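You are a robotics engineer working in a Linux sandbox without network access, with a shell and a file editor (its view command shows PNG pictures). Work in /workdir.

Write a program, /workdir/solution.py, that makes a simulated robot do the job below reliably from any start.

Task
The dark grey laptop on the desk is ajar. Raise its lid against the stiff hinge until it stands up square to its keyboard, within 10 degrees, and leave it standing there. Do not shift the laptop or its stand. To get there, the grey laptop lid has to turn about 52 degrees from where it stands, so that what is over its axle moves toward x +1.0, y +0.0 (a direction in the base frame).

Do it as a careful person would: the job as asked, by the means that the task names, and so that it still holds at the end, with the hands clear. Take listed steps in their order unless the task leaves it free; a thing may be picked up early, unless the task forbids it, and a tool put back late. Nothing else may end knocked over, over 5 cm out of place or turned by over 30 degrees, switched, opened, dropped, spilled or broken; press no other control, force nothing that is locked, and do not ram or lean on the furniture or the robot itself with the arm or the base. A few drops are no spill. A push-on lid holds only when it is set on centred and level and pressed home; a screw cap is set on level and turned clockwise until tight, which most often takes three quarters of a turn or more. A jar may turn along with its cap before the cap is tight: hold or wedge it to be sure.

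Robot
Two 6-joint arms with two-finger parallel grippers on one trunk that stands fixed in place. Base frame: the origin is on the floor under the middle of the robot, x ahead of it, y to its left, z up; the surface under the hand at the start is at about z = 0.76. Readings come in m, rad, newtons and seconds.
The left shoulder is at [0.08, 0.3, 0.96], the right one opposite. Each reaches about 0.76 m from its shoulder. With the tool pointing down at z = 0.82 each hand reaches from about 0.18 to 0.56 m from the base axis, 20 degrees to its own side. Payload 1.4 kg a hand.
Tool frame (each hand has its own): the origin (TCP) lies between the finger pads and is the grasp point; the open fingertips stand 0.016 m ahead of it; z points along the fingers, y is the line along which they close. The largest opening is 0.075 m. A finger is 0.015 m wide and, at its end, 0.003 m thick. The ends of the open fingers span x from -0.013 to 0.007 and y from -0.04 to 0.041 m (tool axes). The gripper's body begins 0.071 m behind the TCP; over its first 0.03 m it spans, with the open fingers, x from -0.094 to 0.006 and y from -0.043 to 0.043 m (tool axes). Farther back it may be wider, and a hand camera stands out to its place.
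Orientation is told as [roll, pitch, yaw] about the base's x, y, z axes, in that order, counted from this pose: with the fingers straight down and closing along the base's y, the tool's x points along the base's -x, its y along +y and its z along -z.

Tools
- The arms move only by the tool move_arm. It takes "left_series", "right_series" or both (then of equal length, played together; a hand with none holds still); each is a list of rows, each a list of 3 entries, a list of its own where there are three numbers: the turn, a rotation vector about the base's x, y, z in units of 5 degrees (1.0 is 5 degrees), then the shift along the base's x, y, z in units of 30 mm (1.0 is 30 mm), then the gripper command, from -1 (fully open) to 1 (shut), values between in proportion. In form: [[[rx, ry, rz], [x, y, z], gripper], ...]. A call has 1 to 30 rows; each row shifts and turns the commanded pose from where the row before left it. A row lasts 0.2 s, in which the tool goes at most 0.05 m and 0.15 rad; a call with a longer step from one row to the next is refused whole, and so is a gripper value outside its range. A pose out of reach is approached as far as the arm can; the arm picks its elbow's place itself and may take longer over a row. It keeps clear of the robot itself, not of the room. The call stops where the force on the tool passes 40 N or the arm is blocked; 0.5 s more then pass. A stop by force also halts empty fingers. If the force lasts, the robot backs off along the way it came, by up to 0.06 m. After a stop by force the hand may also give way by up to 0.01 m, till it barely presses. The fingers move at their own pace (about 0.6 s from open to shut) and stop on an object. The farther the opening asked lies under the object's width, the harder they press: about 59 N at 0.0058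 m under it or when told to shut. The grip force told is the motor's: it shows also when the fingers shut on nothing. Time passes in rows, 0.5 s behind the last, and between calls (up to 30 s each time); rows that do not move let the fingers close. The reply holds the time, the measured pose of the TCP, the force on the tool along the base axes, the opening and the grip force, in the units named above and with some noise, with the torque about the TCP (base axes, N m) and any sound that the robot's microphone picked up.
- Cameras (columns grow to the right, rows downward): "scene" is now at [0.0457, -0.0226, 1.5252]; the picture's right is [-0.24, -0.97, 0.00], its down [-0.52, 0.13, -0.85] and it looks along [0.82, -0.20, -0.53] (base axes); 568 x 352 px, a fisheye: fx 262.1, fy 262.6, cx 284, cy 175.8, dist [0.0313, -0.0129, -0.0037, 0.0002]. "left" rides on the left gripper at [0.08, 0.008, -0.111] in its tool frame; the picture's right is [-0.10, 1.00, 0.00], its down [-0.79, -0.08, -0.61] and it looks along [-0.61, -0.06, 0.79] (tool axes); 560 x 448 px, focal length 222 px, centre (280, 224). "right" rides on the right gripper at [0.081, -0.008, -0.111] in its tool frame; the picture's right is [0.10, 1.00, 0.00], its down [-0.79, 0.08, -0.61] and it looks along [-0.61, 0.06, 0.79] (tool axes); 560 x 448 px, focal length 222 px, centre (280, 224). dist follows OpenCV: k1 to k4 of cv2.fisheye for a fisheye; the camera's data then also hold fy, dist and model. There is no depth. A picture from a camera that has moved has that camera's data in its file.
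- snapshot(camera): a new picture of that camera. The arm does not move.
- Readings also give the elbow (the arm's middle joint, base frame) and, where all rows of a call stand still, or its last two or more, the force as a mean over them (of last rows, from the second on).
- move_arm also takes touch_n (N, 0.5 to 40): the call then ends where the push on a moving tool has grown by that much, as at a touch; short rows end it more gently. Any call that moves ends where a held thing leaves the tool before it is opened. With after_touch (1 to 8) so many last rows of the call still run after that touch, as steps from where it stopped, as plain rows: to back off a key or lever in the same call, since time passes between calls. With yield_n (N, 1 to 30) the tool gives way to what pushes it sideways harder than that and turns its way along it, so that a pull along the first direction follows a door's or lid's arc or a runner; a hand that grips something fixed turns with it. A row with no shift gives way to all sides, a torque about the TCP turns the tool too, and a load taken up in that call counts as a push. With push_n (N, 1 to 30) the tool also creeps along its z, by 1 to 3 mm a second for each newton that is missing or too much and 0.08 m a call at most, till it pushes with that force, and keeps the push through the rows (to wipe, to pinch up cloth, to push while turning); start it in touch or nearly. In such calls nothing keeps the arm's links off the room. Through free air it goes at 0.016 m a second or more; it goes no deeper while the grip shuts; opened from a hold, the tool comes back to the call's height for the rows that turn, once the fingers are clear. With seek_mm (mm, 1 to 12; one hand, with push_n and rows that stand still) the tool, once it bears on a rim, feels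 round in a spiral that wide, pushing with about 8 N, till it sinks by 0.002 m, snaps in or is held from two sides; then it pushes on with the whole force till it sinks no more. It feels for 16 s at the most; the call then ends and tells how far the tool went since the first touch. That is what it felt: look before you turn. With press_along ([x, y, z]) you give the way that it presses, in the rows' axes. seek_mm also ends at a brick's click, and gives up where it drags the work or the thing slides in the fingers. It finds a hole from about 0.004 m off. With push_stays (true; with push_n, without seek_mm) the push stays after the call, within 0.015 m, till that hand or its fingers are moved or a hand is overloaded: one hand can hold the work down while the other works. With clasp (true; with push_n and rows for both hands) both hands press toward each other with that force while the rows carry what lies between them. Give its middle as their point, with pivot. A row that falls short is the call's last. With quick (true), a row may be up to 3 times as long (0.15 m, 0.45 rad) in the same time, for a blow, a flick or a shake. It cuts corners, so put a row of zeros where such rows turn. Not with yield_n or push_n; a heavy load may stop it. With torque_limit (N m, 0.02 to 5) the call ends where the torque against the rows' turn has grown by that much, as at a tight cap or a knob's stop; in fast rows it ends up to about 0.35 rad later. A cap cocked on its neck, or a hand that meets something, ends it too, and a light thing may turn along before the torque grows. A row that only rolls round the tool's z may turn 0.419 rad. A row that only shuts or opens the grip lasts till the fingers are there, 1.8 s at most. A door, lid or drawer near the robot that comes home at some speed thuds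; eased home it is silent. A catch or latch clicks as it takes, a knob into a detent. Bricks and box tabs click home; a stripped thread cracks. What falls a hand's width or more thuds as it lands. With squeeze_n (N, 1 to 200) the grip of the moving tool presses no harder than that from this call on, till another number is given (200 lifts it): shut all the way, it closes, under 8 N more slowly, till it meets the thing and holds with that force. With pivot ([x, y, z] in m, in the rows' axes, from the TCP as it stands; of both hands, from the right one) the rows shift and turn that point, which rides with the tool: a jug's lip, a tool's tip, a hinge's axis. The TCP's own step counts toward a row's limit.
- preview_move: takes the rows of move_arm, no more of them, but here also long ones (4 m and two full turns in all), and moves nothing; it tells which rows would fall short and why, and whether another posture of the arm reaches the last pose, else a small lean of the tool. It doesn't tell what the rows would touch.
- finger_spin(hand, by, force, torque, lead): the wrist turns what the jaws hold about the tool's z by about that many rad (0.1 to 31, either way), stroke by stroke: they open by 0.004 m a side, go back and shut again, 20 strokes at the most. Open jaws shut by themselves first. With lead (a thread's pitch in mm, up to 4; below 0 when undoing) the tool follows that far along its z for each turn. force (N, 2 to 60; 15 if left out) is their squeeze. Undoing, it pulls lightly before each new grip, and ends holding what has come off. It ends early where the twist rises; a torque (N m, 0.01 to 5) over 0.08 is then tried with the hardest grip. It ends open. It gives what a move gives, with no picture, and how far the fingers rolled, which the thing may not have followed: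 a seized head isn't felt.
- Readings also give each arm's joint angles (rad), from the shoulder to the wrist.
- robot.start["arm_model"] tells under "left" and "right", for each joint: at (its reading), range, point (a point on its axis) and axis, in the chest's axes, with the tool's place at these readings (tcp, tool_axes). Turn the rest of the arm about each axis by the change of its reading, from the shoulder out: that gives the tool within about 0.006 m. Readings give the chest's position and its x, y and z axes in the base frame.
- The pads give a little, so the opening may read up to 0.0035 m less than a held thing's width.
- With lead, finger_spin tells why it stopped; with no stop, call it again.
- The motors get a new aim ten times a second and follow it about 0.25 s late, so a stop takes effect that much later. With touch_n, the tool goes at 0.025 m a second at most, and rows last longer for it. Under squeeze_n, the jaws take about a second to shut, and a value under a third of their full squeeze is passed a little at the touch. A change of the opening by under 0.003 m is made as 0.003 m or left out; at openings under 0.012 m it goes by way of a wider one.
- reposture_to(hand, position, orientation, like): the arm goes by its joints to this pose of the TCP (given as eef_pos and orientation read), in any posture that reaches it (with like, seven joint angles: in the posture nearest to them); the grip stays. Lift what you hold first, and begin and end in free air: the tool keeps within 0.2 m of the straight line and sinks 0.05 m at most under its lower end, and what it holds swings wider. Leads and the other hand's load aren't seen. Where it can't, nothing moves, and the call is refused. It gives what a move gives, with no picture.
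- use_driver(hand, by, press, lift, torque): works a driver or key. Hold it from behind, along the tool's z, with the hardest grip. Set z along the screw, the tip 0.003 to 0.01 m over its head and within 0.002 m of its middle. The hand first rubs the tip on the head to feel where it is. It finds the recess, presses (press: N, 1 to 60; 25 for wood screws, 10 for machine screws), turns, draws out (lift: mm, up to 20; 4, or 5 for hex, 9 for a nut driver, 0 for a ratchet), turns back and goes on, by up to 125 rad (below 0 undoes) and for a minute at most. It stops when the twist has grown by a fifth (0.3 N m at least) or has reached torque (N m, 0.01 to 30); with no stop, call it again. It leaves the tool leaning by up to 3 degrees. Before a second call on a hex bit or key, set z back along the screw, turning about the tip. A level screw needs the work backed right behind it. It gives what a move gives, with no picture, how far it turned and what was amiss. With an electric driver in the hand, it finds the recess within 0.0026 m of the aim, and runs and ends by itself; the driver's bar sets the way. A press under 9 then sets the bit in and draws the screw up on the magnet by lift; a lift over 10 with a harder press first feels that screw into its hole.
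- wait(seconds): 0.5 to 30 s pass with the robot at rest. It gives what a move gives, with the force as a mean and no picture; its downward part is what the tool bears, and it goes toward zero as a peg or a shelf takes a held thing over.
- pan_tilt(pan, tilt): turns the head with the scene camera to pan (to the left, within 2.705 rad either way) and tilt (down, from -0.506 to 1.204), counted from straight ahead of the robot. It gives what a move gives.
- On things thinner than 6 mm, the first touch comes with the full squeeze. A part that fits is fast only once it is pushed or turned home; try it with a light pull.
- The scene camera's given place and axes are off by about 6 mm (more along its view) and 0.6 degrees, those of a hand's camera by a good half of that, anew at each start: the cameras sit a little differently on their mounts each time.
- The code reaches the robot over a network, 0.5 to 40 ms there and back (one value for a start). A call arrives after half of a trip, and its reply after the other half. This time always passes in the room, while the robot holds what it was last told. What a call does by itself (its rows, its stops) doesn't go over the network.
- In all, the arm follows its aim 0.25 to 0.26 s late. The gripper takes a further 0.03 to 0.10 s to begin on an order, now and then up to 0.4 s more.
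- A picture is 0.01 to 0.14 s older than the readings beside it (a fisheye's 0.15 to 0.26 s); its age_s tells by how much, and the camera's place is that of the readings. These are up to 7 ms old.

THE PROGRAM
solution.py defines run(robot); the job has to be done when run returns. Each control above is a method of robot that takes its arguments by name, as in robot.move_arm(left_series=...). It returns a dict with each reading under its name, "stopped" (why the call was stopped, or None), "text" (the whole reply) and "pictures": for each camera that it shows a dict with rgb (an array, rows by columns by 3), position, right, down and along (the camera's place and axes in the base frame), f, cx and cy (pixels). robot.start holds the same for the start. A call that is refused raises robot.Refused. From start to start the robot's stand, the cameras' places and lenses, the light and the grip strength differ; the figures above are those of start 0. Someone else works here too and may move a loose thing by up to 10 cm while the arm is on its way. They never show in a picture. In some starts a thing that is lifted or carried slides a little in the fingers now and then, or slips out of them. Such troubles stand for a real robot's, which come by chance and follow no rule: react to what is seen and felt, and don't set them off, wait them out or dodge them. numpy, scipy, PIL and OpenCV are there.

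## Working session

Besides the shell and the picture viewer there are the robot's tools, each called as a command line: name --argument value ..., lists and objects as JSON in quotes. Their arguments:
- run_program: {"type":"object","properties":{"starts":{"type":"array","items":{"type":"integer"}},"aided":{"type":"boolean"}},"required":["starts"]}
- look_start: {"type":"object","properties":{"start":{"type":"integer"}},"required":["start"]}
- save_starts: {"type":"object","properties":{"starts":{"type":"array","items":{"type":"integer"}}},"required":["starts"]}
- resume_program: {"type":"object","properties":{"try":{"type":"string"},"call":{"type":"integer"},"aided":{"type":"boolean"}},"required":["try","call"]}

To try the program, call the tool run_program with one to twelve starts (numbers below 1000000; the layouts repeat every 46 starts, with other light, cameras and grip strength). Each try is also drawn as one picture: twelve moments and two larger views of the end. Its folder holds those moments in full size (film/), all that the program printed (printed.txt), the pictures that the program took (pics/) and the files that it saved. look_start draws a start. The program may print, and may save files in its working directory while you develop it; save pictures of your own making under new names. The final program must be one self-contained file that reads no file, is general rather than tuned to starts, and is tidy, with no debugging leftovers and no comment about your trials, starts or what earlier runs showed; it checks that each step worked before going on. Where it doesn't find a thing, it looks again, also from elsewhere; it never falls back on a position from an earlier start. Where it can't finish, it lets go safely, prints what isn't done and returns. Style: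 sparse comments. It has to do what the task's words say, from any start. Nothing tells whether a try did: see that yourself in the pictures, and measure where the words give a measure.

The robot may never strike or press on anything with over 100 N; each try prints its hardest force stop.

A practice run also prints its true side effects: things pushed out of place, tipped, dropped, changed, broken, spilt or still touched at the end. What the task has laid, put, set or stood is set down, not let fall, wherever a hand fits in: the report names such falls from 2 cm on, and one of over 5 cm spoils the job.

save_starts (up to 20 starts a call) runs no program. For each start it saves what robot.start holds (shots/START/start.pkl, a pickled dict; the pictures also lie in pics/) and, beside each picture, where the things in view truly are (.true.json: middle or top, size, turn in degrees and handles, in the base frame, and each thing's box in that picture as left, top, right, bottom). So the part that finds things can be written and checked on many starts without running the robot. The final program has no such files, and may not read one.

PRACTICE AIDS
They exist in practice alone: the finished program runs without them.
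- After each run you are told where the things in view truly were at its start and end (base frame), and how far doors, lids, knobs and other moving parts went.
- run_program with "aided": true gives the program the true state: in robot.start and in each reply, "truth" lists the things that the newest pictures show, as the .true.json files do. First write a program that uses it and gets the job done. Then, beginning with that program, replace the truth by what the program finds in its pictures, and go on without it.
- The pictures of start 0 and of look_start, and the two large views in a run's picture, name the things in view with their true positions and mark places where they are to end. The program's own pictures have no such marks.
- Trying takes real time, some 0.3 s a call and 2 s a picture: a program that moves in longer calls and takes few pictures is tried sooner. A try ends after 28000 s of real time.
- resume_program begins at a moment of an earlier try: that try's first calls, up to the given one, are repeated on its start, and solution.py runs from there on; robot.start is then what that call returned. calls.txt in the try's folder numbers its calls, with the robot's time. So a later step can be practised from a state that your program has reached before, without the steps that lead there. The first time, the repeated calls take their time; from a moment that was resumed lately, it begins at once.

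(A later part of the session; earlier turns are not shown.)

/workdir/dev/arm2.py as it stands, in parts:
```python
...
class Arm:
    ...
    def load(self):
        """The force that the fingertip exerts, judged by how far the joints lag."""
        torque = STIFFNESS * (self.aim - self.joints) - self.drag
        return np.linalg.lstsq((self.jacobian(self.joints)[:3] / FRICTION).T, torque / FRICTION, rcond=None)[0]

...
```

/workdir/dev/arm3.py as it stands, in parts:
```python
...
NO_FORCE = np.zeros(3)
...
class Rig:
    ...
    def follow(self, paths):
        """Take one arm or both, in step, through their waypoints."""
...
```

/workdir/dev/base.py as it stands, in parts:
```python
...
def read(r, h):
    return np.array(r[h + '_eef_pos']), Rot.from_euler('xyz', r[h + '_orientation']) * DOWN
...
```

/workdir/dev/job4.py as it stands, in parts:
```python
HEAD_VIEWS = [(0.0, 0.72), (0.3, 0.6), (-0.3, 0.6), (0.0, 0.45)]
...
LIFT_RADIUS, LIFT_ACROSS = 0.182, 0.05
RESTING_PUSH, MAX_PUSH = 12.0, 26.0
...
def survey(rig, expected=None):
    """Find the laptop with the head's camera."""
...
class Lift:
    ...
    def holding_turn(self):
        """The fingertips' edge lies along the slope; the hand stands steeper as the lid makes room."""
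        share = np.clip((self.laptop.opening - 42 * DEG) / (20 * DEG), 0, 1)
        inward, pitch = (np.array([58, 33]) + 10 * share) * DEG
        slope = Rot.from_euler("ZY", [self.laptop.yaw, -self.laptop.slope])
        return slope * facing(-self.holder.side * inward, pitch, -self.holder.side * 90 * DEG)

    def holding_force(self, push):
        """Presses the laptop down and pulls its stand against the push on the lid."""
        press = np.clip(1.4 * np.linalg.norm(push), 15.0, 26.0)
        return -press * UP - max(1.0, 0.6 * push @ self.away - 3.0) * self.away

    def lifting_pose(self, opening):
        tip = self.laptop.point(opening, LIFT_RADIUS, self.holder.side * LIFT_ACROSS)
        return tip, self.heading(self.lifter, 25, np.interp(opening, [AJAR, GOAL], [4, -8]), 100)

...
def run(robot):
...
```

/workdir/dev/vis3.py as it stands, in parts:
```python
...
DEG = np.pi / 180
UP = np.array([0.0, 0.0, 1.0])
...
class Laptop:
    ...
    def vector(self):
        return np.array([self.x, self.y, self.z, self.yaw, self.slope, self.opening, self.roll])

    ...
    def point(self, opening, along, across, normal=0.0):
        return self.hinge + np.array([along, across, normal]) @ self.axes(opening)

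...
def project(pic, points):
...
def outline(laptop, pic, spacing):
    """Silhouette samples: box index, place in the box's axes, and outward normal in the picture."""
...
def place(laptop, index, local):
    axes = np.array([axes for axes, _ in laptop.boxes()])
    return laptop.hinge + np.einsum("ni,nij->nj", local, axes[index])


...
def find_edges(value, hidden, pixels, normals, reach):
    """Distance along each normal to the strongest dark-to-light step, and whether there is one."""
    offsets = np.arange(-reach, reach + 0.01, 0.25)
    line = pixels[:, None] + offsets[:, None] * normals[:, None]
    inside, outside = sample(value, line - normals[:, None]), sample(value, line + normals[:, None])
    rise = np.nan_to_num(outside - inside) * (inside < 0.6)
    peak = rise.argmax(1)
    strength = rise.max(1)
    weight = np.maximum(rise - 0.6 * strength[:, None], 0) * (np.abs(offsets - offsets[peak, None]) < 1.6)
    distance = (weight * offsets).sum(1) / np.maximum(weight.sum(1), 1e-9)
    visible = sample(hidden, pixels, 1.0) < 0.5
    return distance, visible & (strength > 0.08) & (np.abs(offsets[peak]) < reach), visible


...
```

```bash
cd /workdir && cat dev/job4.py; cat dev/shim.py; cat dev/tscene.py; cat dev/b.sh
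```

```text
HEAD_VIEWS = [(0.0, 0.72), (0.3, 0.6), (-0.3, 0.6), (0.0, 0.45)]
FRONT_EDGE, PALM_REST = BASE_BOX[0, 1], -0.002
LIP_ACROSS = 0.095
LIFT_RADIUS, LIFT_ACROSS = 0.182, 0.05
RESTING_PUSH, MAX_PUSH = 12.0, 26.0
STROKE = 2 * DEG
SQUARE = 6 * DEG


def survey(rig, expected=None):
    """Find the laptop with the head's camera."""
    spread = np.array([0.03, 0.03, 0.008, 8 * DEG, 1 * DEG, 15 * DEG, 0.7 * DEG])
    openings = AJAR + DEG * (np.arange(-15, 61, 7.5) if expected else np.array([-15, 0, 15]))
    guesses = [Laptop(0.0, 0.0, DESK_Z + HINGE_HEIGHT, yaw * DEG, STAND_SLOPE, opening)
               for yaw in range(-24, 25, 8) for opening in openings]
    desk = corners(np.arange(0.6, 1.0, 0.015), np.arange(-0.45, 0.45, 0.015), [0.0])
    for pan, tilt in HEAD_VIEWS:
        rig.robot.pan_tilt(pan=pan, tilt=tilt)
        rig.robot.wait(seconds=0.5)
        pic = rig.robot.snapshot(camera="scene")["pictures"]["scene"]
        hidden = arm_mask(pic, rig.arms)
        for guess in [expected, None] if expected else [None]:
            guess = guess or search(pic, hidden, guesses, desk)
            laptop, match = refine(pic, hidden, guess, spread, (8, 7, 5, 3, 3))
            print("scene", laptop.hinge.round(3), (laptop.vector()[3:] / DEG).round(1), round(match, 2))  #D
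            if match > 0.7:
                return laptop
    raise Trouble("the laptop was not found")


def look(arm, laptop, tip, turn, rough=False):
    """Go to a viewpoint and correct the hand's pose by how the laptop appears from there."""
    place_spread, turn_spread = (0.02, 3 * DEG) if rough else (0.006, 1 * DEG)
    spread = np.array([*[place_spread] * 3, turn_spread, turn_spread, 0.4 * DEG, turn_spread])
    for aside in ([0, 0, 0], [-0.03, 0, 0.03], [-0.02, arm.side * 0.03, 0.01]):
        arm.move(tip + aside, turn)
        miss = (arm.pose(arm.joints)[0] - arm.pose(arm.command.goal)[0]) * 1e3; before = arm.where()  #D
        pic = arm.picture()
        hidden = arm_mask(pic, arm.rig.arms)
        guess = swing(pic, hidden, laptop, arm.chain(arm.joints)[3][4]) if rough else laptop
        seen, match = refine(pic, hidden, guess, spread, (14, 10, 6, 4, 3, 3))
        print("look", arm.hand[0], round(match, 2), "miss", miss.round(), end=" " if match > 0.62 else "\n")  #D
        if match > 0.62:
            arm.calibrate(seen, laptop)
            print((arm.bias[3:] / DEG).round(1), ((arm.where() - before) * 1e3).round())  #D
            return
    raise Trouble(f"the {arm.hand} hand does not see the laptop where it should be")


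class Lift:
    """One go at the lid: one hand holds the laptop down while the other pushes the lid up."""

    def __init__(self, rig, laptop, lip_across):
        self.rig, self.laptop = rig, laptop
        self.lifter, self.holder = rig.arms if laptop.y > 0 else rig.arms[::-1]
        self.away = np.array([np.cos(laptop.yaw), np.sin(laptop.yaw), 0.0])
        self.seat = laptop.point(0.0, FRONT_EDGE - 0.004, self.holder.side * lip_across, PALM_REST)

    def heading(self, arm, inward, pitch, roll):
        return facing(self.laptop.yaw - arm.side * inward * DEG, pitch * DEG, -arm.side * roll * DEG)

    def holding_turn(self):
        """The fingertips' edge lies along the slope; the hand stands steeper as the lid makes room."""
        share = np.clip((self.laptop.opening - 42 * DEG) / (20 * DEG), 0, 1)
        inward, pitch = (np.array([58, 33]) + 10 * share) * DEG
        slope = Rot.from_euler("ZY", [self.laptop.yaw, -self.laptop.slope])
        return slope * facing(-self.holder.side * inward, pitch, -self.holder.side * 90 * DEG)

    def holding_force(self, push):
        """Presses the laptop down and pulls its stand against the push on the lid."""
        press = np.clip(1.4 * np.linalg.norm(push), 15.0, 26.0)
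        return -press * UP - max(1.0, 0.6 * push @ self.away - 3.0) * self.away

    def lifting_pose(self, opening):
        tip = self.laptop.point(opening, LIFT_RADIUS, self.holder.side * LIFT_ACROSS)
        return tip, self.heading(self.lifter, 25, np.interp(opening, [AJAR, GOAL], [4, -8]), 100)

    def check_hold(self):
        along, across, normal = self.laptop.axes(0.0) @ (self.holder.where() - self.seat)
        if not (-0.022 < along < 0.013 and abs(across) < 0.016 and abs(normal) < 0.01):
            raise Trouble("the holding fingers are not seated on the laptop")

    def felt_lid(self):
        """The lifting fingertip's distance from the hinge and its angle over the keyboard."""
        along, _, normal = self.laptop.axes(0.0) @ (self.lifter.where() - self.laptop.hinge)
        return np.hypot(along, normal), np.arctan2(normal, along)

    def take_bearings(self):
        for arm in self.rig.arms:
            arm.bias, arm.offset = np.zeros(6), np.zeros(3)
            viewpoint = self.laptop.hinge + [-0.31, arm.side * 0.16, 0.08]
            look(arm, self.laptop, viewpoint, self.heading(arm, 20, 35, 0), rough=True)

    def hold_down(self):
        """Set the fingertips on the palm rest and draw them down it until the stand's lip catches them."""
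        arm, side = self.holder, self.holder.side
        spot = self.seat - 0.014 * self.laptop.axes(0.0)[0]
        arm.move(spot + [-0.13, side * 0.09, 0.13], self.heading(arm, 25, 29, 90))
        look(arm, self.laptop, spot + [-0.06, side * 0.07, 0.04], self.heading(arm, 25, 29, 90))
        arm.move(spot + [-0.05, side * 0.02, 0.015], self.holding_turn())
        arm.move(spot + 0.008 * UP, pace=0.01)
        arm.move(spot, force=-3 * UP, pace=0.003)
        local = lambda: (self.laptop.axes(0.0) @ (arm.where() - self.seat) * 1e3).round()  #D
        print("hold", local(), end=" ")  #D
        self.check_hold()
        for force in (-4.5 * UP - 1.5 * self.away, -9 * UP - 2.5 * self.away, self.holding_force(NO_FORCE)):
            arm.move(self.seat, force=force, pace=0.003)
            print(local(), end=" ")  #D
            self.check_hold()
        print()  #D

    def touch_lid(self):
        arm, side = self.lifter, self.lifter.side
        spot, turn = self.lifting_pose(self.laptop.opening)
        normal = self.laptop.axes(self.laptop.opening)[2]
        under = spot - 0.022 * normal
        look(arm, self.laptop, under + [-0.06, side * 0.12, 0], turn)
        arm.move(under + [-0.04, side * 0.02, 0], turn)
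        arm.move(under, pace=0.01)
        arm.move(spot - 0.005 * normal, force=3 * normal, pace=0.004)
        print("touch %.0f %.1f" % (self.felt_lid()[0] * 1e3, self.felt_lid()[1] / DEG))  #D
        if np.linalg.norm(arm.where() - spot) > 0.018:
            raise Trouble("the lifting fingers did not meet the lid")

    def raise_lid(self):
        """Push in short strokes, each only as hard as the hinge demands."""
        push, laptop = 5.0, self.laptop
        radius, laptop.opening = self.felt_lid()
        for _ in range(100):
            target = min(laptop.opening + STROKE, GOAL)
            along, _, normal = laptop.axes(target)
            force = push * (normal - np.clip(20 * (radius - LIFT_RADIUS) - 0.05, -0.15, 0.3) * along)
            stroke = [force] * 4 + [force * min(1.0, RESTING_PUSH / push)]
            self.rig.follow({self.lifter: [(*self.lifting_pose(target), f) for f in stroke],
                             self.holder: [(self.seat, self.holding_turn(), self.holding_force(f)) for f in stroke]})
            radius, laptop.opening = self.felt_lid()
            T = {t["name"]: t for t in self.rig.reading.get("truth", [])}.get("grey laptop lid")  #D
            print("%.1f r%.0f a%.1f" % (push, radius * 1e3, laptop.opening / DEG), *([T["now"], T["pivot"][0]] if T else []), "h%.0f/%.0f/%.0f" % tuple(laptop.axes(0.0) @ (self.holder.where() - self.seat) * 1e3), file=open("strokes.txt", "a"))  #D
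            self.check_hold()
            if abs(radius - LIFT_RADIUS) > 0.025 or laptop.opening > target + 4 * DEG:
                raise Trouble("the lid gave way suddenly")
            if laptop.opening > GOAL - 2.5 * DEG:
                return
            push += np.clip(0.4 * (target - laptop.opening) / DEG, -2.0, 0.8)
            if push > MAX_PUSH:
                break
        raise Trouble("the hinge does not yield")

    def let_go(self):
        """Ease off with both hands together, then take them clear, the holding one last."""
        self.rig.follow({arm: [(arm.where(), arm.pose(arm.command.goal)[1], share * arm.command.force)
                               for share in np.linspace(0.8, 0.0, 5)] for arm in self.rig.arms})
        for arm, off in ((self.lifter, [-0.03, 0, -0.012]), (self.holder, [-0.02, 0, 0.025])):
            arm.move(arm.where() + off, pace=0.01)
            arm.move(arm.where() + [-0.06, arm.side * 0.02, 0.02])
            park(arm)


def park(arm):
    arm.move(arm.home_tcp + [0.05, 0, 0.08], facing(-arm.side * 20 * DEG, 50 * DEG, 0))


def attempt(rig, laptop, lip_across):
    lift = Lift(rig, laptop, lip_across)
    try:
        lift.take_bearings()
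        lift.hold_down()
        lift.touch_lid()
        lift.raise_lid()
    except (Trouble, rig.robot.Refused) as trouble:
        print(f"Letting go: {trouble}.")
    lift.let_go()


def run(robot):
    rig = Rig(robot)
    try:
        laptop = survey(rig)
        for arm in rig.arms:
            park(arm)
        for aside in (0.0, 0.0, 0.007, -0.007, 0.0):
            attempt(rig, laptop, LIP_ACROSS + aside)
            laptop = survey(rig, laptop)
            if laptop.opening > GOAL - SQUARE:
                break
        done = abs(laptop.opening - GOAL) < 10 * DEG
        print(f"{'Done' if done else 'Not done'}: the lid stands at {laptop.opening / DEG:.0f} degrees.")
    except (Trouble, robot.Refused) as trouble:
        print(f"Not done: {trouble}.")


import pickle as _pickle
np.set_printoptions(precision=4, suppress=True, linewidth=200)
_run = run
VERBOSE = globals().get("VERBOSE", False)
class _Spy:
    def __init__(s, robot): s._r = robot; s.log = []
    def __getattr__(s, n):
        f = getattr(s._r, n)
        if n not in ("move_arm", "snapshot", "wait", "pan_tilt"): return f
        def g(**k):
            r = f(**k)
            s.log.append((n, k, r))
            if n == "move_arm" and (VERBOSE or r["stopped"]):
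                h = "left" if "left_series" in k else "right"
                T = {t["name"]: t for t in r.get("truth", [])}
                l = T.get("grey laptop lid"); b = T.get("grey laptop")
                print(f"[{len(s.log)}]", h[0], r["clock"], r[h + "_eef_pos"], r[h + "_wrist_force"], r["stopped"] or "",
                      (l["now"], l["pivot"], l["axis"][0]) if l else "", (b["centre"], b["tilt"]) if b else "")
            return r
        return g
def run(robot):
    spy = _Spy(robot)
    try: _run(spy)
    finally: _pickle.dump((robot.start, spy.log), open("log.pkl", "wb"))
import sys,pickle,types,time,numpy as np
exec(open('/workdir/dev/vis3.py').read()+open('/workdir/dev/arm3.py').read()+'\n'.join(l for l in open('/workdir/dev/job4.py').read().split('\n') if not l.endswith('#D')))
_r=refine; M=[]
def refine(*a):
    o=_r(*a); M.append((a,o)); return o
ims=[]
def draw(pic,hid,Ms):
    im=np.ascontiguousarray(pic['rgb'][:,:,::-1]).copy(); im=(255*(im/255)**.7).astype(np.uint8); im[hid>0,1]=np.minimum(im[hid>0,1].astype(int)+40,255)
    c=project(pic,Ms[-1].point(0,.08,0)).astype(int); x,y=max(c[0]-70,0),max(c[1]-55,0)
    im=cv2.resize(im[y:y+100,x:x+140],(420,300),interpolation=cv2.INTER_CUBIC)
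    for m,col in zip(Ms,((0,0,255),(0,255,0))):
        ix,l,n=outline(m,pic,.012)
        for p in project(pic,place(m,ix,l)): cv2.circle(im,tuple(((p-[x,y])*3).astype(int).tolist()),1,col,-1)
    ims.append(im)
out=[]
for s in range(60):
    S=pickle.load(open(f'/workdir/shots/{s}/start.pkl','rb'))
    R=types.SimpleNamespace(start=S,pan_tilt=lambda **k:0,wait=lambda **k:0,snapshot=lambda **k:S); HEAD_VIEWS=HEAD_VIEWS[:1]
    t=time.time()
    try: survey(Rig(R))
    except Trouble: pass
    a,(l,m)=max(M,key=lambda x:x[1][1]); M.clear(); out.append([*l.hinge*1e3,*l.vector()[3:]/DEG,m,time.time()-t])
    if m<.75 or abs(l.opening/DEG-38)>2:
        print(s,'%.2f %.0f guess %.0f'%(m,l.opening/DEG,a[2].opening/DEG),end='; '); draw(a[0],a[1],[a[2],l])
out=np.array(out); np.set_printoptions(precision=2,suppress=True); print('',out.min(0),out.mean(0),out.max(0),np.sort(out[:,7])[:10],sep='\n')
if ims:
    ims=(ims+[ims[0]*0]*6)[:6]; cv2.imwrite('/tmp/m.png',np.vstack([np.hstack(ims[:3]),np.hstack(ims[3:])]))
cat dev/vis3.py dev/arm3.py dev/job4.py dev/shim.py > solution.py
```

```bash
cd /workdir && sed -i 's/guesses = \[Laptop(0.0, 0.0, DESK_Z/guesses = [Laptop(0.8, 0.0, DESK_Z/; s/desk = corners(np.arange(0.6, 1.0, 0.015)/desk = corners(np.arange(-0.2, 0.2, 0.015)/' dev/job4.py && grep -n "def survey" -A22 dev/job3.py; grep -n "def search" -A16 dev/vis2.py; time python3 dev/tscene.py
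```

```text
114:def search(pic, hidden, guesses, shifts):
115-    """The guess and shift that match the picture best."""
116-    light = np.clip((cv2.GaussianBlur(brightness(pic), (0, 0), 1.0) - 0.4) / 0.25, 0, 1)
117-    light[hidden > 0] = 0.5
118-    best = (-np.inf, None)
119-    for guess in guesses:
120-        index, local, normals = outline(guess, pic, 0.025)
121-        score = contrast(light, project(pic, place(guess, index, local) + shifts[:, None]), normals)
122-        if score.max() > best[0]:
123-            best = (score.max(), Laptop(*guess.hinge + shifts[score.argmax()], *guess.vector()[3:]))
124-    return best[1]
125-
126-
127-def find_edges(value, hidden, pixels, normals, reach):
128-    """Distance along each normal to the strongest dark-to-light step, and whether there is one."""
129-    offsets = np.arange(-reach, reach + 0.01, 0.25)
130-    line = pixels[:, None] + offsets[:, None] * normals[:, None]

[795.27 -72.91 846.15  -2.61  22.04  37.03  -0.31   0.79   0.36]
[815.8  -10.11 864.52  -1.86  22.59  37.77   0.16   0.9    0.44]
[833.38  54.41 883.15  -0.53  23.    38.21   0.43   0.94   0.55]
[0.79 0.8  0.81 0.85 0.86 0.86 0.87 0.87 0.87 0.88]
real	0m27.103s
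user	0m25.187s
sys	0m1.350s
```

```bash
cd /workdir && sh dev/b.sh && cat dev/sum.py && ls runs | tail -3
```

```text
"""Per run: the largest true shift of laptop and stand, and the strokes."""
import pickle,numpy as np,sys,os
for d in sys.argv[1:]:
    S,L=pickle.load(open(d+'/log.pkl','rb')); B=[];St=[];Y=[]
    for n,k,r in L:
        T={t['name']:t for t in r.get('truth',[])}
        if 'grey laptop' in T: B.append(T['grey laptop']['centre']); Y.append(T['grey laptop']['tilt'])
        if 'laptop stand' in T: St.append(T['laptop stand']['centre'])
    f=lambda A:(np.linalg.norm(np.array(A)-A[0],axis=1)*1e3).round() if A else [0]
    s=[l.split() for l in open(d+'/strokes.txt')] if os.path.exists(d+'/strokes.txt') else []
    o=''
    if s:
        p=[float(x[0]) for x in s]; r=[int(x[1][1:]) for x in s]; a=[float(x[2][1:]) for x in s]; h=np.array([[int(v) for v in x[-1][1:].split('/')] for x in s])
        o='n%d push max %.1f end %.1f r %d-%d jump %.1f end %s h %s %s'%(len(s),max(p),p[-1],min(r),max(r),np.diff(a).max(),s[-1][2:4],h.min(0),h.max(0))
    print(d[5:],'laptop %d/%d stand %d/%d'%(max(f(B)),f(B)[-1],max(f(St)),f(St)[-1]),o)
023_start3
024_start3
025_start3
```

run_program --starts '[2,10,6]' --aided true

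```text
start 2: the program ran to its end; ended at 112 s after 68 calls; force stops 0; side effects: none; picture: runs/026_start2/film.png
truly, at the start (base frame, m): grey laptop lid middle [0.718, -0.006, 0.898], turned to 38.0 degrees (shut 0.0, open 100.0); mouse pad middle [0.578, -0.328, 0.762], turned -98.0 degrees; computer mouse middle [0.615, -0.367, 0.781], turned -100.0 degrees; fineliner pen middle [0.666, 0.364, 0.844], turned 179.0 degrees; fineliner pen middle [0.671, 0.348, 0.841], turned -145.0 degrees; fineliner pen middle [0.671, 0.382, 0.847], turned 143.0 degrees; fineliner pen middle [0.685, 0.336, 0.85], turned -109.0 degrees; fineliner pen middle [0.686, 0.393, 0.85], turned 107.0 degrees; fineliner pen middle [0.703, 0.337, 0.841], turned -73.0 degrees; pen cup middle [0.695, 0.364, 0.807], turned -90.0 degrees; fineliner pen middle [0.704, 0.391, 0.841], turned 71.0 degrees; fineliner pen middle [0.719, 0.346, 0.85], turned -37.0 degrees; fineliner pen middle [0.719, 0.381, 0.844], turned 35.0 degrees; fineliner pen middle [0.725, 0.364, 0.847], turned -1.0 degrees; notepad middle [0.782, 0.24, 0.763], turned -96.0 degrees; headset middle [0.731, 0.58, 0.781], turned -80.0 degrees
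truly, at the end (base frame, m): grey laptop lid middle [0.778, -0.008, 0.961], turned to 91.7 degrees (shut 0.0, open 100.0); mouse pad middle [0.578, -0.328, 0.762], turned -98.0 degrees; computer mouse middle [0.615, -0.367, 0.781], turned -100.0 degrees; fineliner pen middle [0.666, 0.364, 0.844], turned 179.0 degrees; fineliner pen middle [0.671, 0.348, 0.841], turned -145.0 degrees; fineliner pen middle [0.685, 0.336, 0.85], turned -109.0 degrees; fineliner pen middle [0.671, 0.382, 0.847], turned 143.0 degrees; fineliner pen middle [0.686, 0.393, 0.85], turned 107.0 degrees; fineliner pen middle [0.703, 0.337, 0.841], turned -73.0 degrees; fineliner pen middle [0.719, 0.346, 0.85], turned -37.0 degrees; fineliner pen middle [0.704, 0.391, 0.841], turned 71.0 degrees; fineliner pen middle [0.725, 0.364, 0.847], turned -1.0 degrees; fineliner pen middle [0.719, 0.381, 0.844], turned 35.0 degrees; pen cup middle [0.695, 0.364, 0.807], turned -90.0 degrees; notepad middle [0.782, 0.24, 0.763], turned -96.0 degrees; grey laptop middle [0.738, -0.007, 0.827], turned -92.0 degrees
truly, parts that move: grey laptop lid turns from 0 (shut) to 100 (open) degrees: 38 at the start, 37.7 to 91.7 on the way, 91.7 at the end
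scene [ 0.813 -0.007  0.864] [-2.6 22.9 37.8  0.5] 0.77
look l 0.76 miss [-1. -0. -2.] [ 0.8 -3.4  0.2] [-1. 13. -4.]
look r 0.8 miss [1. 1. 1.] [ 0.2  0.2 -0.7] [-7. -1. -6.]
look l 0.88 miss [0. 0. 1.] [ 0.8 -3.3 -0.1] [-3.  3. -9.]
hold [-11.   2.  -2.] [ 0.  2. -2.] [ 2.  0. -3.] [ 2.  1. -4.] 
look r 0.91 miss [-2. -1. -1.] [ 0.5  0.3 -1.3] [ 2.  0. -2.]
touch 183 36.3
scene [ 0.814 -0.007  0.86 ] [-2.6 22.6 90.9  0.7] 0.85
Done: the lid stands at 91 degrees.

start 10: the program ran to its end; ended at 102 s after 65 calls; force stops 0; side effects: none; picture: runs/026_start10/film.png
truly, at the start (base frame, m): grey laptop lid middle [0.718, -0.056, 0.898], turned to 38.0 degrees (shut 0.0, open 100.0); mouse pad middle [0.578, -0.378, 0.762], turned -98.0 degrees; fineliner pen middle [0.666, 0.314, 0.844], turned 179.0 degrees; fineliner pen middle [0.671, 0.298, 0.841], turned -145.0 degrees; fineliner pen middle [0.671, 0.332, 0.847], turned 143.0 degrees; fineliner pen middle [0.685, 0.286, 0.85], turned -109.0 degrees; fineliner pen middle [0.703, 0.287, 0.841], turned -73.0 degrees; pen cup middle [0.695, 0.314, 0.807], turned -90.0 degrees; fineliner pen middle [0.704, 0.341, 0.841], turned 71.0 degrees; fineliner pen middle [0.719, 0.296, 0.85], turned -37.0 degrees; fineliner pen middle [0.719, 0.331, 0.844], turned 35.0 degrees; fineliner pen middle [0.725, 0.314, 0.847], turned -1.0 degrees; grey laptop power key middle [0.792, -0.211, 0.86], slid to -0.0 (shut 0.0, open 0.002); notepad middle [0.782, 0.19, 0.763], turned -96.0 degrees; grey laptop middle [0.738, -0.057, 0.827], turned -92.0 degrees; round speaker middle [0.805, 0.385, 0.78], turned -90.0 degrees
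truly, at the end (base frame, m): grey laptop lid middle [0.78, -0.055, 0.961], turned to 91.1 degrees (shut 0.0, open 100.0); fineliner pen middle [0.666, 0.314, 0.844], turned 179.0 degrees; fineliner pen middle [0.671, 0.332, 0.847], turned 143.0 degrees; fineliner pen middle [0.671, 0.298, 0.841], turned -145.0 degrees; mouse pad middle [0.578, -0.378, 0.762], turned -98.0 degrees; fineliner pen middle [0.685, 0.286, 0.85], turned -109.0 degrees; fineliner pen middle [0.686, 0.343, 0.85], turned 107.0 degrees; computer mouse middle [0.615, -0.417, 0.781], turned -100.0 degrees; fineliner pen middle [0.703, 0.287, 0.841], turned -73.0 degrees; fineliner pen middle [0.704, 0.341, 0.841], turned 71.0 degrees; fineliner pen middle [0.719, 0.296, 0.85], turned -37.0 degrees; fineliner pen middle [0.719, 0.331, 0.844], turned 35.0 degrees; fineliner pen middle [0.725, 0.314, 0.847], turned -1.0 degrees; pen cup middle [0.695, 0.314, 0.807], turned -90.0 degrees; headset middle [0.731, 0.53, 0.781], turned -80.0 degrees; grey laptop middle [0.741, -0.056, 0.828], turned -90.0 degrees
truly, parts that move: grey laptop lid turns from 0 (shut) to 100 (open) degrees: 38 at the start, 37.7 to 91.2 on the way, 91.1 at the end; grey laptop power key slides from 0 (shut) to 2 (open) mm: -0 at the start, -0 to -0 on the way, -0 at the end
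scene [ 0.8   -0.057  0.86 ] [-1.7 22.4 38.3  0.2] 0.88
look l 0.82 miss [-2.  1. -2.] [ 1.4 -1.3  4.6] [-19.   3.  -3.]
look r 0.77 miss [-0. -0.  1.] [ 0.6 -1.5 -0.4] [-20.  -6.  -3.]
look l 0.89 miss [-0.  4. -0.] [ 1.  -0.7  4.5] [-2.  5. -7.]
hold [-12.   2.   1.] [-3. -1.  2.] [-2. -1.  2.] [-1. -1.  1.] 
look r 0.85 miss [-0. -1.  0.] [ 0.5 -1.5 -0.8] [-3.  4. -4.]
touch 183 36.9
scene [ 0.804 -0.054  0.858] [-0.1 22.2 90.6 -0.1] 0.97
Done: the lid stands at 91 degrees.

start 6: the program ran to its end; ended at 97 s after 61 calls; force stops 0; side effects: none; picture: runs/026_start6/film.png
truly, at the start (base frame, m): grey laptop lid middle [0.718, 0.044, 0.898], turned to 38.0 degrees (shut 0.0, open 100.0); mouse pad middle [0.578, -0.278, 0.762], turned -98.0 degrees; computer mouse middle [0.615, -0.317, 0.781], turned -100.0 degrees; fineliner pen middle [0.671, 0.398, 0.841], turned -145.0 degrees; fineliner pen middle [0.685, 0.386, 0.85], turned -109.0 degrees; fineliner pen middle [0.703, 0.387, 0.841], turned -73.0 degrees; fineliner pen middle [0.686, 0.443, 0.85], turned 107.0 degrees; pen cup middle [0.695, 0.414, 0.807], turned -90.0 degrees; fineliner pen middle [0.725, 0.414, 0.847], turned -1.0 degrees; notepad middle [0.782, 0.29, 0.763], turned -96.0 degrees; grey laptop middle [0.738, 0.043, 0.827], turned -92.0 degrees; laptop stand middle [0.728, 0.044, 0.809], turned -92.0 degrees; laptop charging plug middle [0.831, 0.188, 0.882], turned -92.0 degrees
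truly, at the end (base frame, m): grey laptop lid middle [0.788, 0.038, 0.96], turned to 90.7 degrees (shut 0.0, open 100.0); mouse pad middle [0.578, -0.278, 0.762], turned -98.0 degrees; computer mouse middle [0.615, -0.317, 0.781], turned -100.0 degrees; fineliner pen middle [0.666, 0.414, 0.844], turned 179.0 degrees; fineliner pen middle [0.671, 0.398, 0.841], turned -145.0 degrees; fineliner pen middle [0.685, 0.386, 0.85], turned -109.0 degrees; fineliner pen middle [0.671, 0.432, 0.847], turned 143.0 degrees; fineliner pen middle [0.703, 0.387, 0.841], turned -73.0 degrees; fineliner pen middle [0.686, 0.443, 0.85], turned 107.0 degrees; fineliner pen middle [0.719, 0.396, 0.85], turned -37.0 degrees; fineliner pen middle [0.704, 0.441, 0.841], turned 71.0 degrees; fineliner pen middle [0.725, 0.414, 0.847], turned -1.0 degrees; fineliner pen middle [0.719, 0.431, 0.844], turned 35.0 degrees; pen cup middle [0.695, 0.414, 0.807], turned -90.0 degrees; notepad middle [0.782, 0.29, 0.763], turned -96.0 degrees; grey laptop power key middle [0.805, -0.115, 0.859], slid to -0.0 (shut 0.0, open 0.002)
truly, parts that move: grey laptop lid turns from 0 (shut) to 100 (open) degrees: 38 at the start, 37.6 to 90.7 on the way, 90.7 at the end; grey laptop power key slides from 0 (shut) to 2 (open) mm: -0 at the start, -0 to -0 on the way, -0 at the end
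scene [0.812 0.031 0.86 ] [-2.2 22.7 37.8  0. ] 0.76
look l 0.85 miss [-1. -0. -0.] [-5.5 -1.   0.6] [-16.  -8.  14.]
look r 0.78 miss [-1. -1. -3.] [ 3.2 -0.5 -2. ] [-14. -23. -15.]
look r 0.95 miss [-0.  0. -0.] [ 2.6 -0.3 -2. ] [ 1.  7. -3.]
hold [-17.  -0.   6.] [-3.  3.  6.] [3. 5. 5.] [4. 4. 4.] 
look l 0.75 miss [ 0.  1. -2.] [-5.2 -0.7  0.3] [ 0. -0. -0.]
touch 182 36.7
scene [0.807 0.028 0.849] [-1.8 22.6 95.9  0. ] 0.82
Done: the lid stands at 96 degrees.
```

```bash
cd /workdir && python3 dev/sum.py runs/026_start*; cat runs/026_start6/strokes.txt
```

```text
026_start10 laptop 3/3 stand 1/1 n32 push max 14.2 end 9.7 r 180-185 jump 3.9 end ['a88.5', '91.2'] h [-2 -1  0] [2 0 2]
026_start2 laptop 0/0 stand 0/0 n35 push max 15.2 end 11.8 r 181-185 jump 3.5 end ['a88.7', '91.7'] h [ 1  0 -5] [ 6  2 -3]
026_start6 laptop 13/13 stand 13/13 n28 push max 12.2 end 6.8 r 178-191 jump 4.1 end ['a88.8', '90.7'] h [-3 -2 -1] [10  6  4]
5.0 r180 a36.5 37.8 0.811 h5/5/4
5.8 r180 a36.7 37.8 0.811 h5/5/4
6.5 r180 a36.7 37.9 0.811 h5/5/4
7.3 r180 a36.5 37.9 0.811 h5/5/4
8.1 r181 a36.6 38.0 0.811 h5/5/4
8.9 r179 a36.5 38.1 0.811 h5/5/4
9.7 r180 a36.6 38.2 0.811 h5/5/4
10.4 r179 a37.4 39.1 0.811 h5/5/4
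10.9 r179 a38.8 40.3 0.811 h6/5/3
11.2 r179 a39.4 41.4 0.811 h6/5/3
11.7 r179 a41.1 43.0 0.811 h7/5/3
11.8 r178 a43.5 45.0 0.811 h7/5/2
11.7 r178 a44.7 46.5 0.811 h5/5/4
12.0 r178 a46.5 48.7 0.811 h6/6/4
12.0 r178 a48.3 50.4 0.811 h6/5/4
12.2 r178 a50.6 52.6 0.811 h6/5/4
12.0 r178 a52.3 54.5 0.811 h6/5/4
12.1 r179 a54.6 56.3 0.811 h7/5/4
12.0 r179 a57.8 60.1 0.811 h6/4/4
11.5 r180 a60.8 62.8 0.812 h10/4/4
11.1 r182 a64.2 66.2 0.812 h10/4/3
10.6 r185 a68.1 70.1 0.812 h10/4/3
9.8 r185 a71.2 73.6 0.812 h9/5/3
9.4 r187 a74.7 77.0 0.812 h9/5/3
8.8 r189 a78.6 81.4 0.812 h9/5/3
8.0 r191 a82.7 86.3 0.812 h9/5/3
7.2 r189 a85.7 86.9 0.823 h-3/-2/-1
6.8 r191 a88.8 90.7 0.823 h-3/-2/-1
```

View /workdir/runs/026_start6/film.png

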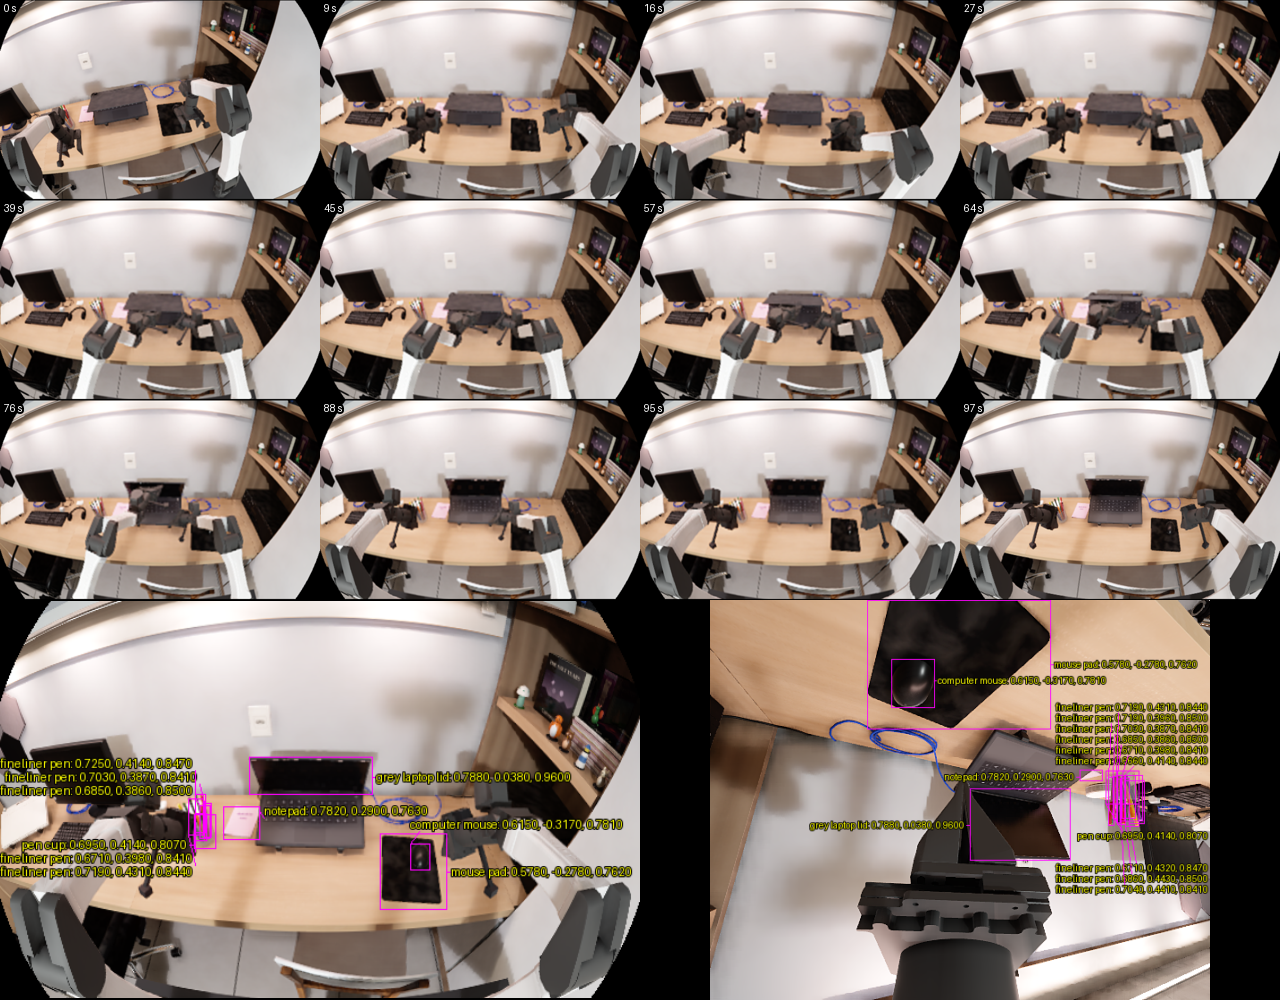

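```bash
cd /workdir && cat dev/tend.py; cat > dev/force.py <<'E'
"""Forces that the joint springs carry at the end of each call (read torque), per arm."""
import pickle,numpy as np,sys
np.set_printoptions(precision=1,suppress=True,linewidth=200)
S,L=pickle.load(open(sys.argv[1]+'/log.pkl','rb'))
for i,(n,k,r) in enumerate(L):
    if n=='move_arm' and len(k)==2:
        T={t['name']:t for t in r.get('truth',[])}; l=T.get('grey laptop lid')
        print(i+1,np.array(r['left_wrist_force']),np.array(r['right_wrist_force']),l and (l['now'],l['pivot']))
E
python3 dev/force.py runs/026_start6 | awk 'NR%2==1 || NR>22'
```

```text
import sys,pickle,types,numpy as np
exec(open('/workdir/dev/vis2.py').read()+open('/workdir/dev/arm3.py').read())
np.set_printoptions(precision=3,suppress=True,linewidth=200)
S,L=pickle.load(open(sys.argv[1]+'/log.pkl','rb')); rig=Rig(types.SimpleNamespace(start=S)); P=[]
for n,k,r in L:
    if n=='move_arm': rig.reading=r
    if n=='snapshot' and k['camera']=='scene': p=r['pictures']['scene']; P.append((p,arm_mask(p,rig.arms)))
spread = np.array([0.03, 0.03, 0.008, 8 * DEG, 1 * DEG, 15 * DEG, 0.7 * DEG])
a,m=refine(*P[0],Laptop(.83,.044,.87,0,23*DEG,38*DEG),spread); print(a.hinge,a.vector()[3:]/DEG,m)
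ims=[]
def draw(pic,hid,M):
    im=np.ascontiguousarray(pic['rgb'][:,:,::-1]).copy(); im=(255*(im/255)**.6).astype(np.uint8); im[hid>0,1]=np.minimum(im[hid>0,1].astype(int)+40,255)
    im=cv2.resize(im[120:230,200:350],None,fx=3,fy=3,interpolation=cv2.INTER_CUBIC)
    ix,l,n=outline(M,pic,.012)
    for p in project(pic,place(M,ix,l)): cv2.circle(im,tuple(((p-[200,120])*3).astype(int).tolist()),1,(0,255,0),-1)
    ims.append(im)
draw(*P[0],a)
for o in(84,90,96):
    b,m=refine(*P[-1],replace(a,opening=o*DEG),spread); print(b.hinge,b.vector()[3:]/DEG,m)
draw(*P[-1],b); draw(*P[-1],Laptop(.816,.043,.859,-2.3*DEG,22.4*DEG,96.3*DEG))
cv2.imwrite('/tmp/m.png',np.hstack(ims))
24 [-6.7  1.5 -7.5] [-0.6 -0.2 15.4] (37.8, [0.811, 0.041, 0.87])
26 [-4.8  2.3 -9.1] [ 0.  -1.1 16.2] (37.9, [0.811, 0.041, 0.87])
28 [-0.4  1.  -8.8] [-0.1 -1.1 16.5] (38.0, [0.811, 0.041, 0.87])
30 [  3.5  -0.3 -12.4] [-0.8 -1.1 16.5] (38.2, [0.811, 0.041, 0.87])
32 [ -1.2  -1.1 -13.3] [ 0.1  0.  16.8] (40.3, [0.811, 0.041, 0.87])
34 [ -1.7   0.8 -13. ] [ 0.8 -0.6 16.3] (43.0, [0.811, 0.041, 0.87])
36 [ -2.7   0.3 -12.8] [-0.5 -1.3 16. ] (46.5, [0.811, 0.041, 0.87])
38 [ -3.8   0.5 -13.2] [-1.2 -1.1 17.3] (50.4, [0.811, 0.041, 0.87])
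40 [ -4.7   0.2 -11.8] [-0.3  0.  16.2] (54.5, [0.811, 0.041, 0.87])
42 [-5.2  1.1 -9.6] [-0.8 -0.8 17.7] (60.1, [0.811, 0.041, 0.87])
44 [-11.9   2.8  -7.5] [-2.3 -0.9 16.8] (66.2, [0.812, 0.041, 0.87])
46 [-14.7   3.2  -4. ] [ 0.9 -0.4 17. ] (73.6, [0.812, 0.041, 0.87])
47 [-15.1   3.4  -3. ] [ 0.5 -0.7 17.5] (77.0, [0.812, 0.041, 0.87])
48 [-16.1   2.8  -1.8] [ 2.2 -0.5 16.3] (81.4, [0.812, 0.041, 0.87])
49 [-16.8   3.4  -1.7] [ 2.1 -0.3 16.9] (86.3, [0.812, 0.041, 0.87])
50 [-17.4   3.2  -0.6] [ 2.3  0.7 14.9] (86.9, [0.823, 0.038, 0.87])
51 [-17.7   4.7  -0.9] [ 0.5  0.  15.1] (90.7, [0.823, 0.038, 0.87])
52 [-2.7  0.9  1.4] [-5.  -1.6  2.4] (90.7, [0.823, 0.038, 0.87])
```

```bash
cd /workdir && cat > dev/tend.py <<'E'
"""Replays the first and last survey of runs; draws the last fit."""
import sys,pickle,types,numpy as np
exec(open('/workdir/dev/vis3.py').read()+open('/workdir/dev/arm3.py').read()+'\n'.join(l for l in open('/workdir/dev/job4.py').read().split('\n') if not l.endswith('#D')))
np.set_printoptions(precision=3,suppress=True,linewidth=200)
_r=refine; M=[]
def refine(*a):
    o=_r(*a); M.append((a,o)); return o
ims=[]; HEAD_VIEWS=HEAD_VIEWS[:1]
def draw(pic,hid,M):
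    im=np.ascontiguousarray(pic['rgb'][:,:,::-1]).copy(); im=(255*(im/255)**.7).astype(np.uint8); im[hid>0,1]=np.minimum(im[hid>0,1].astype(int)+40,255)
    c=project(pic,M.point(0,.03,0)).astype(int); x,y=c[0]-70,c[1]-55
    im=cv2.resize(im[y:y+110,x:x+140],None,fx=3,fy=3,interpolation=cv2.INTER_CUBIC)
    ix,l,n=outline(M,pic,.02)
    for p in project(pic,place(M,ix,l)): cv2.circle(im,tuple(((p-[x,y])*3).astype(int).tolist()),1,(0,255,0),-1)
    ims.append(im)
for d in sys.argv[1:]:
    S,L=pickle.load(open(d+'/log.pkl','rb')); R=types.SimpleNamespace(start=S,pan_tilt=lambda **k:0,wait=lambda **k:0); rig=Rig(R); lap=None; print(d[5:],end=': ')
    for n,k,r in L:
        if n=='move_arm': rig.reading=r
        if n=='snapshot' and k['camera']=='scene':
            R.snapshot=lambda **k:r
            try: lap=survey(rig,lap and replace(lap,opening=88.5*DEG))
            except Trouble: print('FAIL',end=' ')
            a,(l,m)=M[-1]; print(l.hinge,(l.vector()[3:]/DEG).round(1),round(m,2),end=' '); draw(a[0],a[1],l)
    print()
ims=(ims+[ims[0]*0]*6)[:6]; cv2.imwrite('/tmp/m.png',np.vstack([np.hstack(ims[::2]),np.hstack(ims[1::2])]))
E
python3 dev/tend.py runs/026_start6 runs/026_start2 runs/025_start3
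```

```text
026_start6: [0.812 0.031 0.86 ] [-2.2 22.7 37.8  0. ] 0.76 [0.807 0.028 0.849] [-1.8 22.6 95.9  0. ] 0.82 
026_start2: [ 0.813 -0.007  0.864] [-2.6 22.9 37.8  0.5] 0.77 [ 0.814 -0.007  0.86 ] [-2.6 22.6 90.9  0.7] 0.85 
025_start3: [0.834 0.044 0.869] [-1.9 22.5 37.6  0.2] 0.87 [0.835 0.043 0.868] [-2.  22.3 89.6  0.3] 0.87 
```

View /tmp/m.png

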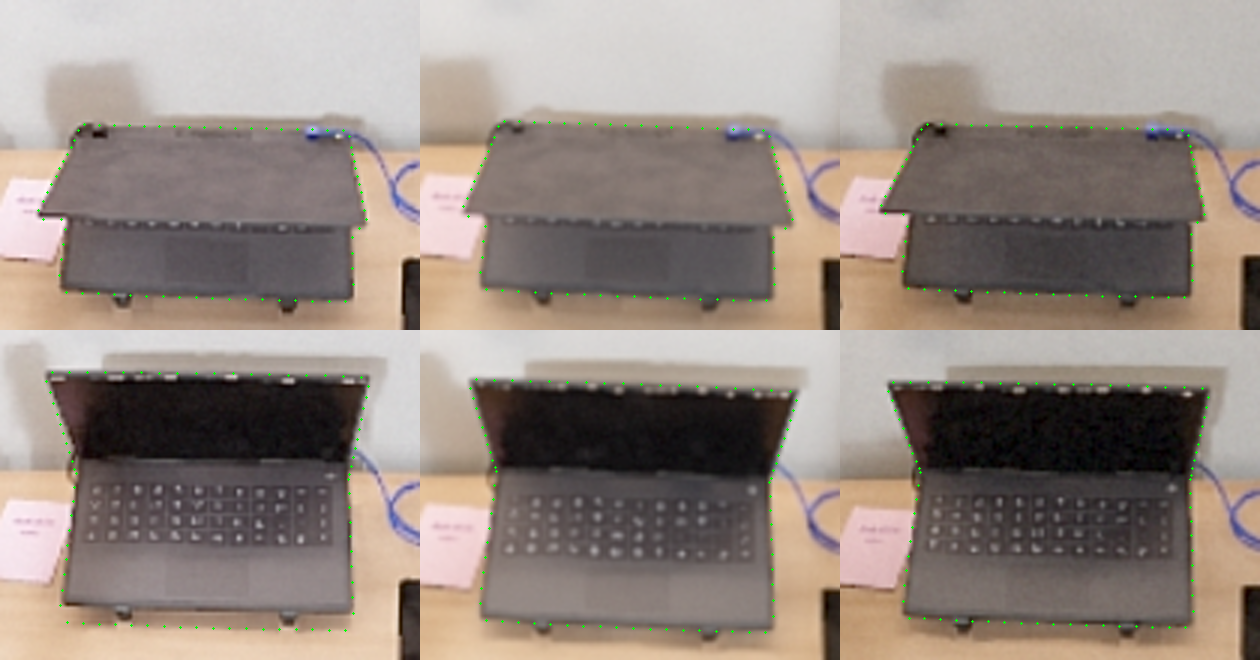

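```bash
cd /workdir && cat > dev/replay.py <<'E'
"""Replays the vision of recorded runs with the present code. Options: -d N draws fit N of each run."""
import sys,pickle,numpy as np,os
src=open('/workdir/dev/vis3.py').read()+open('/workdir/dev/arm3.py').read()+'\n'.join(l for l in open('/workdir/dev/job4.py').read().split('\n') if not l.endswith('#D'))
exec(src)
np.set_printoptions(precision=3,suppress=True,linewidth=200)
_r=refine; M=[]
def refine(*a):
    o=_r(*a); M.append((a,replace(o[0]),o[1])); return o
class End(BaseException): pass
class Fake:
    class Refused(Exception): pass
    def __init__(s,S,L): s.start=S; s.L=L; s.i=0; s.last=S
    def pan_tilt(s,**k): return s.last
    wait=pan_tilt
    def move_arm(s,**k):
        if s.i<len(s.L) and s.L[s.i][0]=='move_arm': s.last=s.L[s.i][2]; s.i+=1
        return s.last
    def snapshot(s,camera):
        while s.i<len(s.L) and not(s.L[s.i][0]=='snapshot' and s.L[s.i][1]['camera']==camera): s.i+=1
        if s.i>=len(s.L): raise End
        s.i+=1; return s.L[s.i-1][2]
ims=[]
def draw(pic,hid,m):
    im=np.ascontiguousarray(pic['rgb'][:,:,::-1]).copy(); im=(255*(im/255)**.7).astype(np.uint8); im[hid>0,1]=np.minimum(im[hid>0,1].astype(int)+30,255)
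    ix,l,n=outline(m,pic,.012); P=project(pic,place(m,ix,l))
    if pic.get('model')=='fisheye':
        c=project(pic,m.point(0,.03,0)).astype(int); x,y=c[0]-70,c[1]-56; im=im[y:y+112,x:x+140]; P=P-[x,y]
    k=420/im.shape[1]; im=cv2.resize(im,(420,336),interpolation=cv2.INTER_CUBIC)
    for p in P*k: cv2.circle(im,tuple(p.astype(int).tolist()),1,(0,255,0),-1)
    ims.append(im)
args=sys.argv[1:]; D=[]
if args[0]=='-d': D=[int(x) for x in args[1].split(',')]; args=args[2:]
_p=print
for d in args:
    M.clear(); print=lambda *a,**k:0
    try: run(Fake(*pickle.load(open(d+'/log.pkl','rb'))))
    except End: pass
    _p(d[5:],' '.join('%s%.2f/%.1f'%('S' if a[0].get('model')=='fisheye' else 'h',m,l.opening/DEG) for a,l,m in M))
    for i in D: draw(M[i][0][0],M[i][0][1],M[i][1])
if ims:
    ims=ims+[ims[0]*0]*(-len(ims)%3); cv2.imwrite('/tmp/m.png',np.vstack([np.hstack(ims[i:i+3]) for i in range(0,len(ims),3)]))
E
python3 dev/replay.py runs/026_start*
python3 - <<'E'
import re
p='/workdir/dev/vis3.py'; s=open(p).read()
old=s[s.index("    rise = np.nan_to_num(outside - inside)"):s.index("    weight = np.maximum(rise")]
new='''    rise = np.nan_to_num(outside - inside)
    peak = (rise * np.clip((0.7 - np.nan_to_num(inside)) / 0.35, 0, 1)).argmax(1)
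    strength = rise[np.arange(len(peak)), peak]
'''
open(p,'w').write(s.replace(old,new))
E
python3 dev/replay.py runs/026_start*; python3 dev/tscene.py
```

```text
026_start10 S0.88/38.3 h0.82/38.1 h0.77/38.1 h0.89/38.3 h0.85/38.3 S0.97/90.6
026_start2 S0.77/37.8 h0.76/37.8 h0.80/37.9 h0.88/37.8 h0.91/37.8 S0.85/90.9
026_start6 S0.76/37.8 h0.85/37.7 h0.78/37.9 h0.95/37.9 h0.75/37.8 S0.82/95.9
026_start10 S0.89/38.3 h0.83/38.1 h0.78/38.1 h0.89/38.3 h0.86/38.3 S0.98/90.6
026_start2 S0.88/37.8 h0.77/37.8 h0.80/37.9 h0.89/37.8 h0.93/37.8 S0.84/90.7
026_start6 S0.88/37.9 h0.86/37.7 h0.78/38.0 h0.94/38.0 h0.75/37.9 S0.85/89.6

[795.09 -72.86 846.14  -2.61  22.07  37.34  -0.32   0.87   0.45]
[815.64 -10.09 864.65  -1.89  22.57  37.8    0.14   0.91   0.52]
[833.2   54.43 883.28  -0.55  22.95  38.18   0.41   0.94   0.81]
[0.87 0.87 0.88 0.88 0.88 0.88 0.88 0.88 0.89 0.89]
```

```bash
cd /workdir && python3 - <<'E'
p='/workdir/dev/job4.py'; s=open(p).read()
s=s.replace('''        press = np.clip(1.4 * np.linalg.norm(push), 15.0, 26.0)
        return -press * UP - max(1.0, 0.6 * push @ self.away - 3.0) * self.away
''','''        shove = push * np.sin(self.laptop.opening - self.laptop.slope)
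        return -np.clip(1.4 * push, 15.0, 26.0) * UP - max(1.0, 0.6 * shove - 2.5) * self.away
''')
s=s.replace("self.holding_force(NO_FORCE)","self.holding_force(0.0)")
s=s.replace('''        push, laptop = 5.0, self.laptop
''','''        push, hardest, laptop = 5.0, 0.0, self.laptop
''')
s=s.replace('''            force = push * (normal - np.clip(20 * (radius - LIFT_RADIUS) - 0.05, -0.15, 0.3) * along)
            stroke = [force] * 4 + [force * min(1.0, RESTING_PUSH / push)]
            self.rig.follow({self.lifter: [(*self.lifting_pose(target), f) for f in stroke],
                             self.holder: [(self.seat, self.holding_turn(), self.holding_force(f)) for f in stroke]})
''','''            way = normal - np.clip(20 * (radius - LIFT_RADIUS) - 0.05, -0.15, 0.3) * along
            hardest = max(hardest, push + 2.0)
            self.rig.follow({
                self.lifter: [(*self.lifting_pose(target), f * way) for f in stroke(push)],
                self.holder: [(self.seat, self.holding_turn(), self.holding_force(f)) for f in stroke(hardest)]})
''')
s=s.replace('''class Lift:
''','''def stroke(push):
    """Forces over one stroke; it ends eased off, as an arm that rests under a heavy load counts as blocked."""
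    return [push] * 4 + [min(push, RESTING_PUSH)]


class Lift:
''')
s=s.replace("if match > 0.7:","if match > 0.75:")
open(p,'w').write(s)
E
sh dev/b.sh
```

```text
(no output)
```

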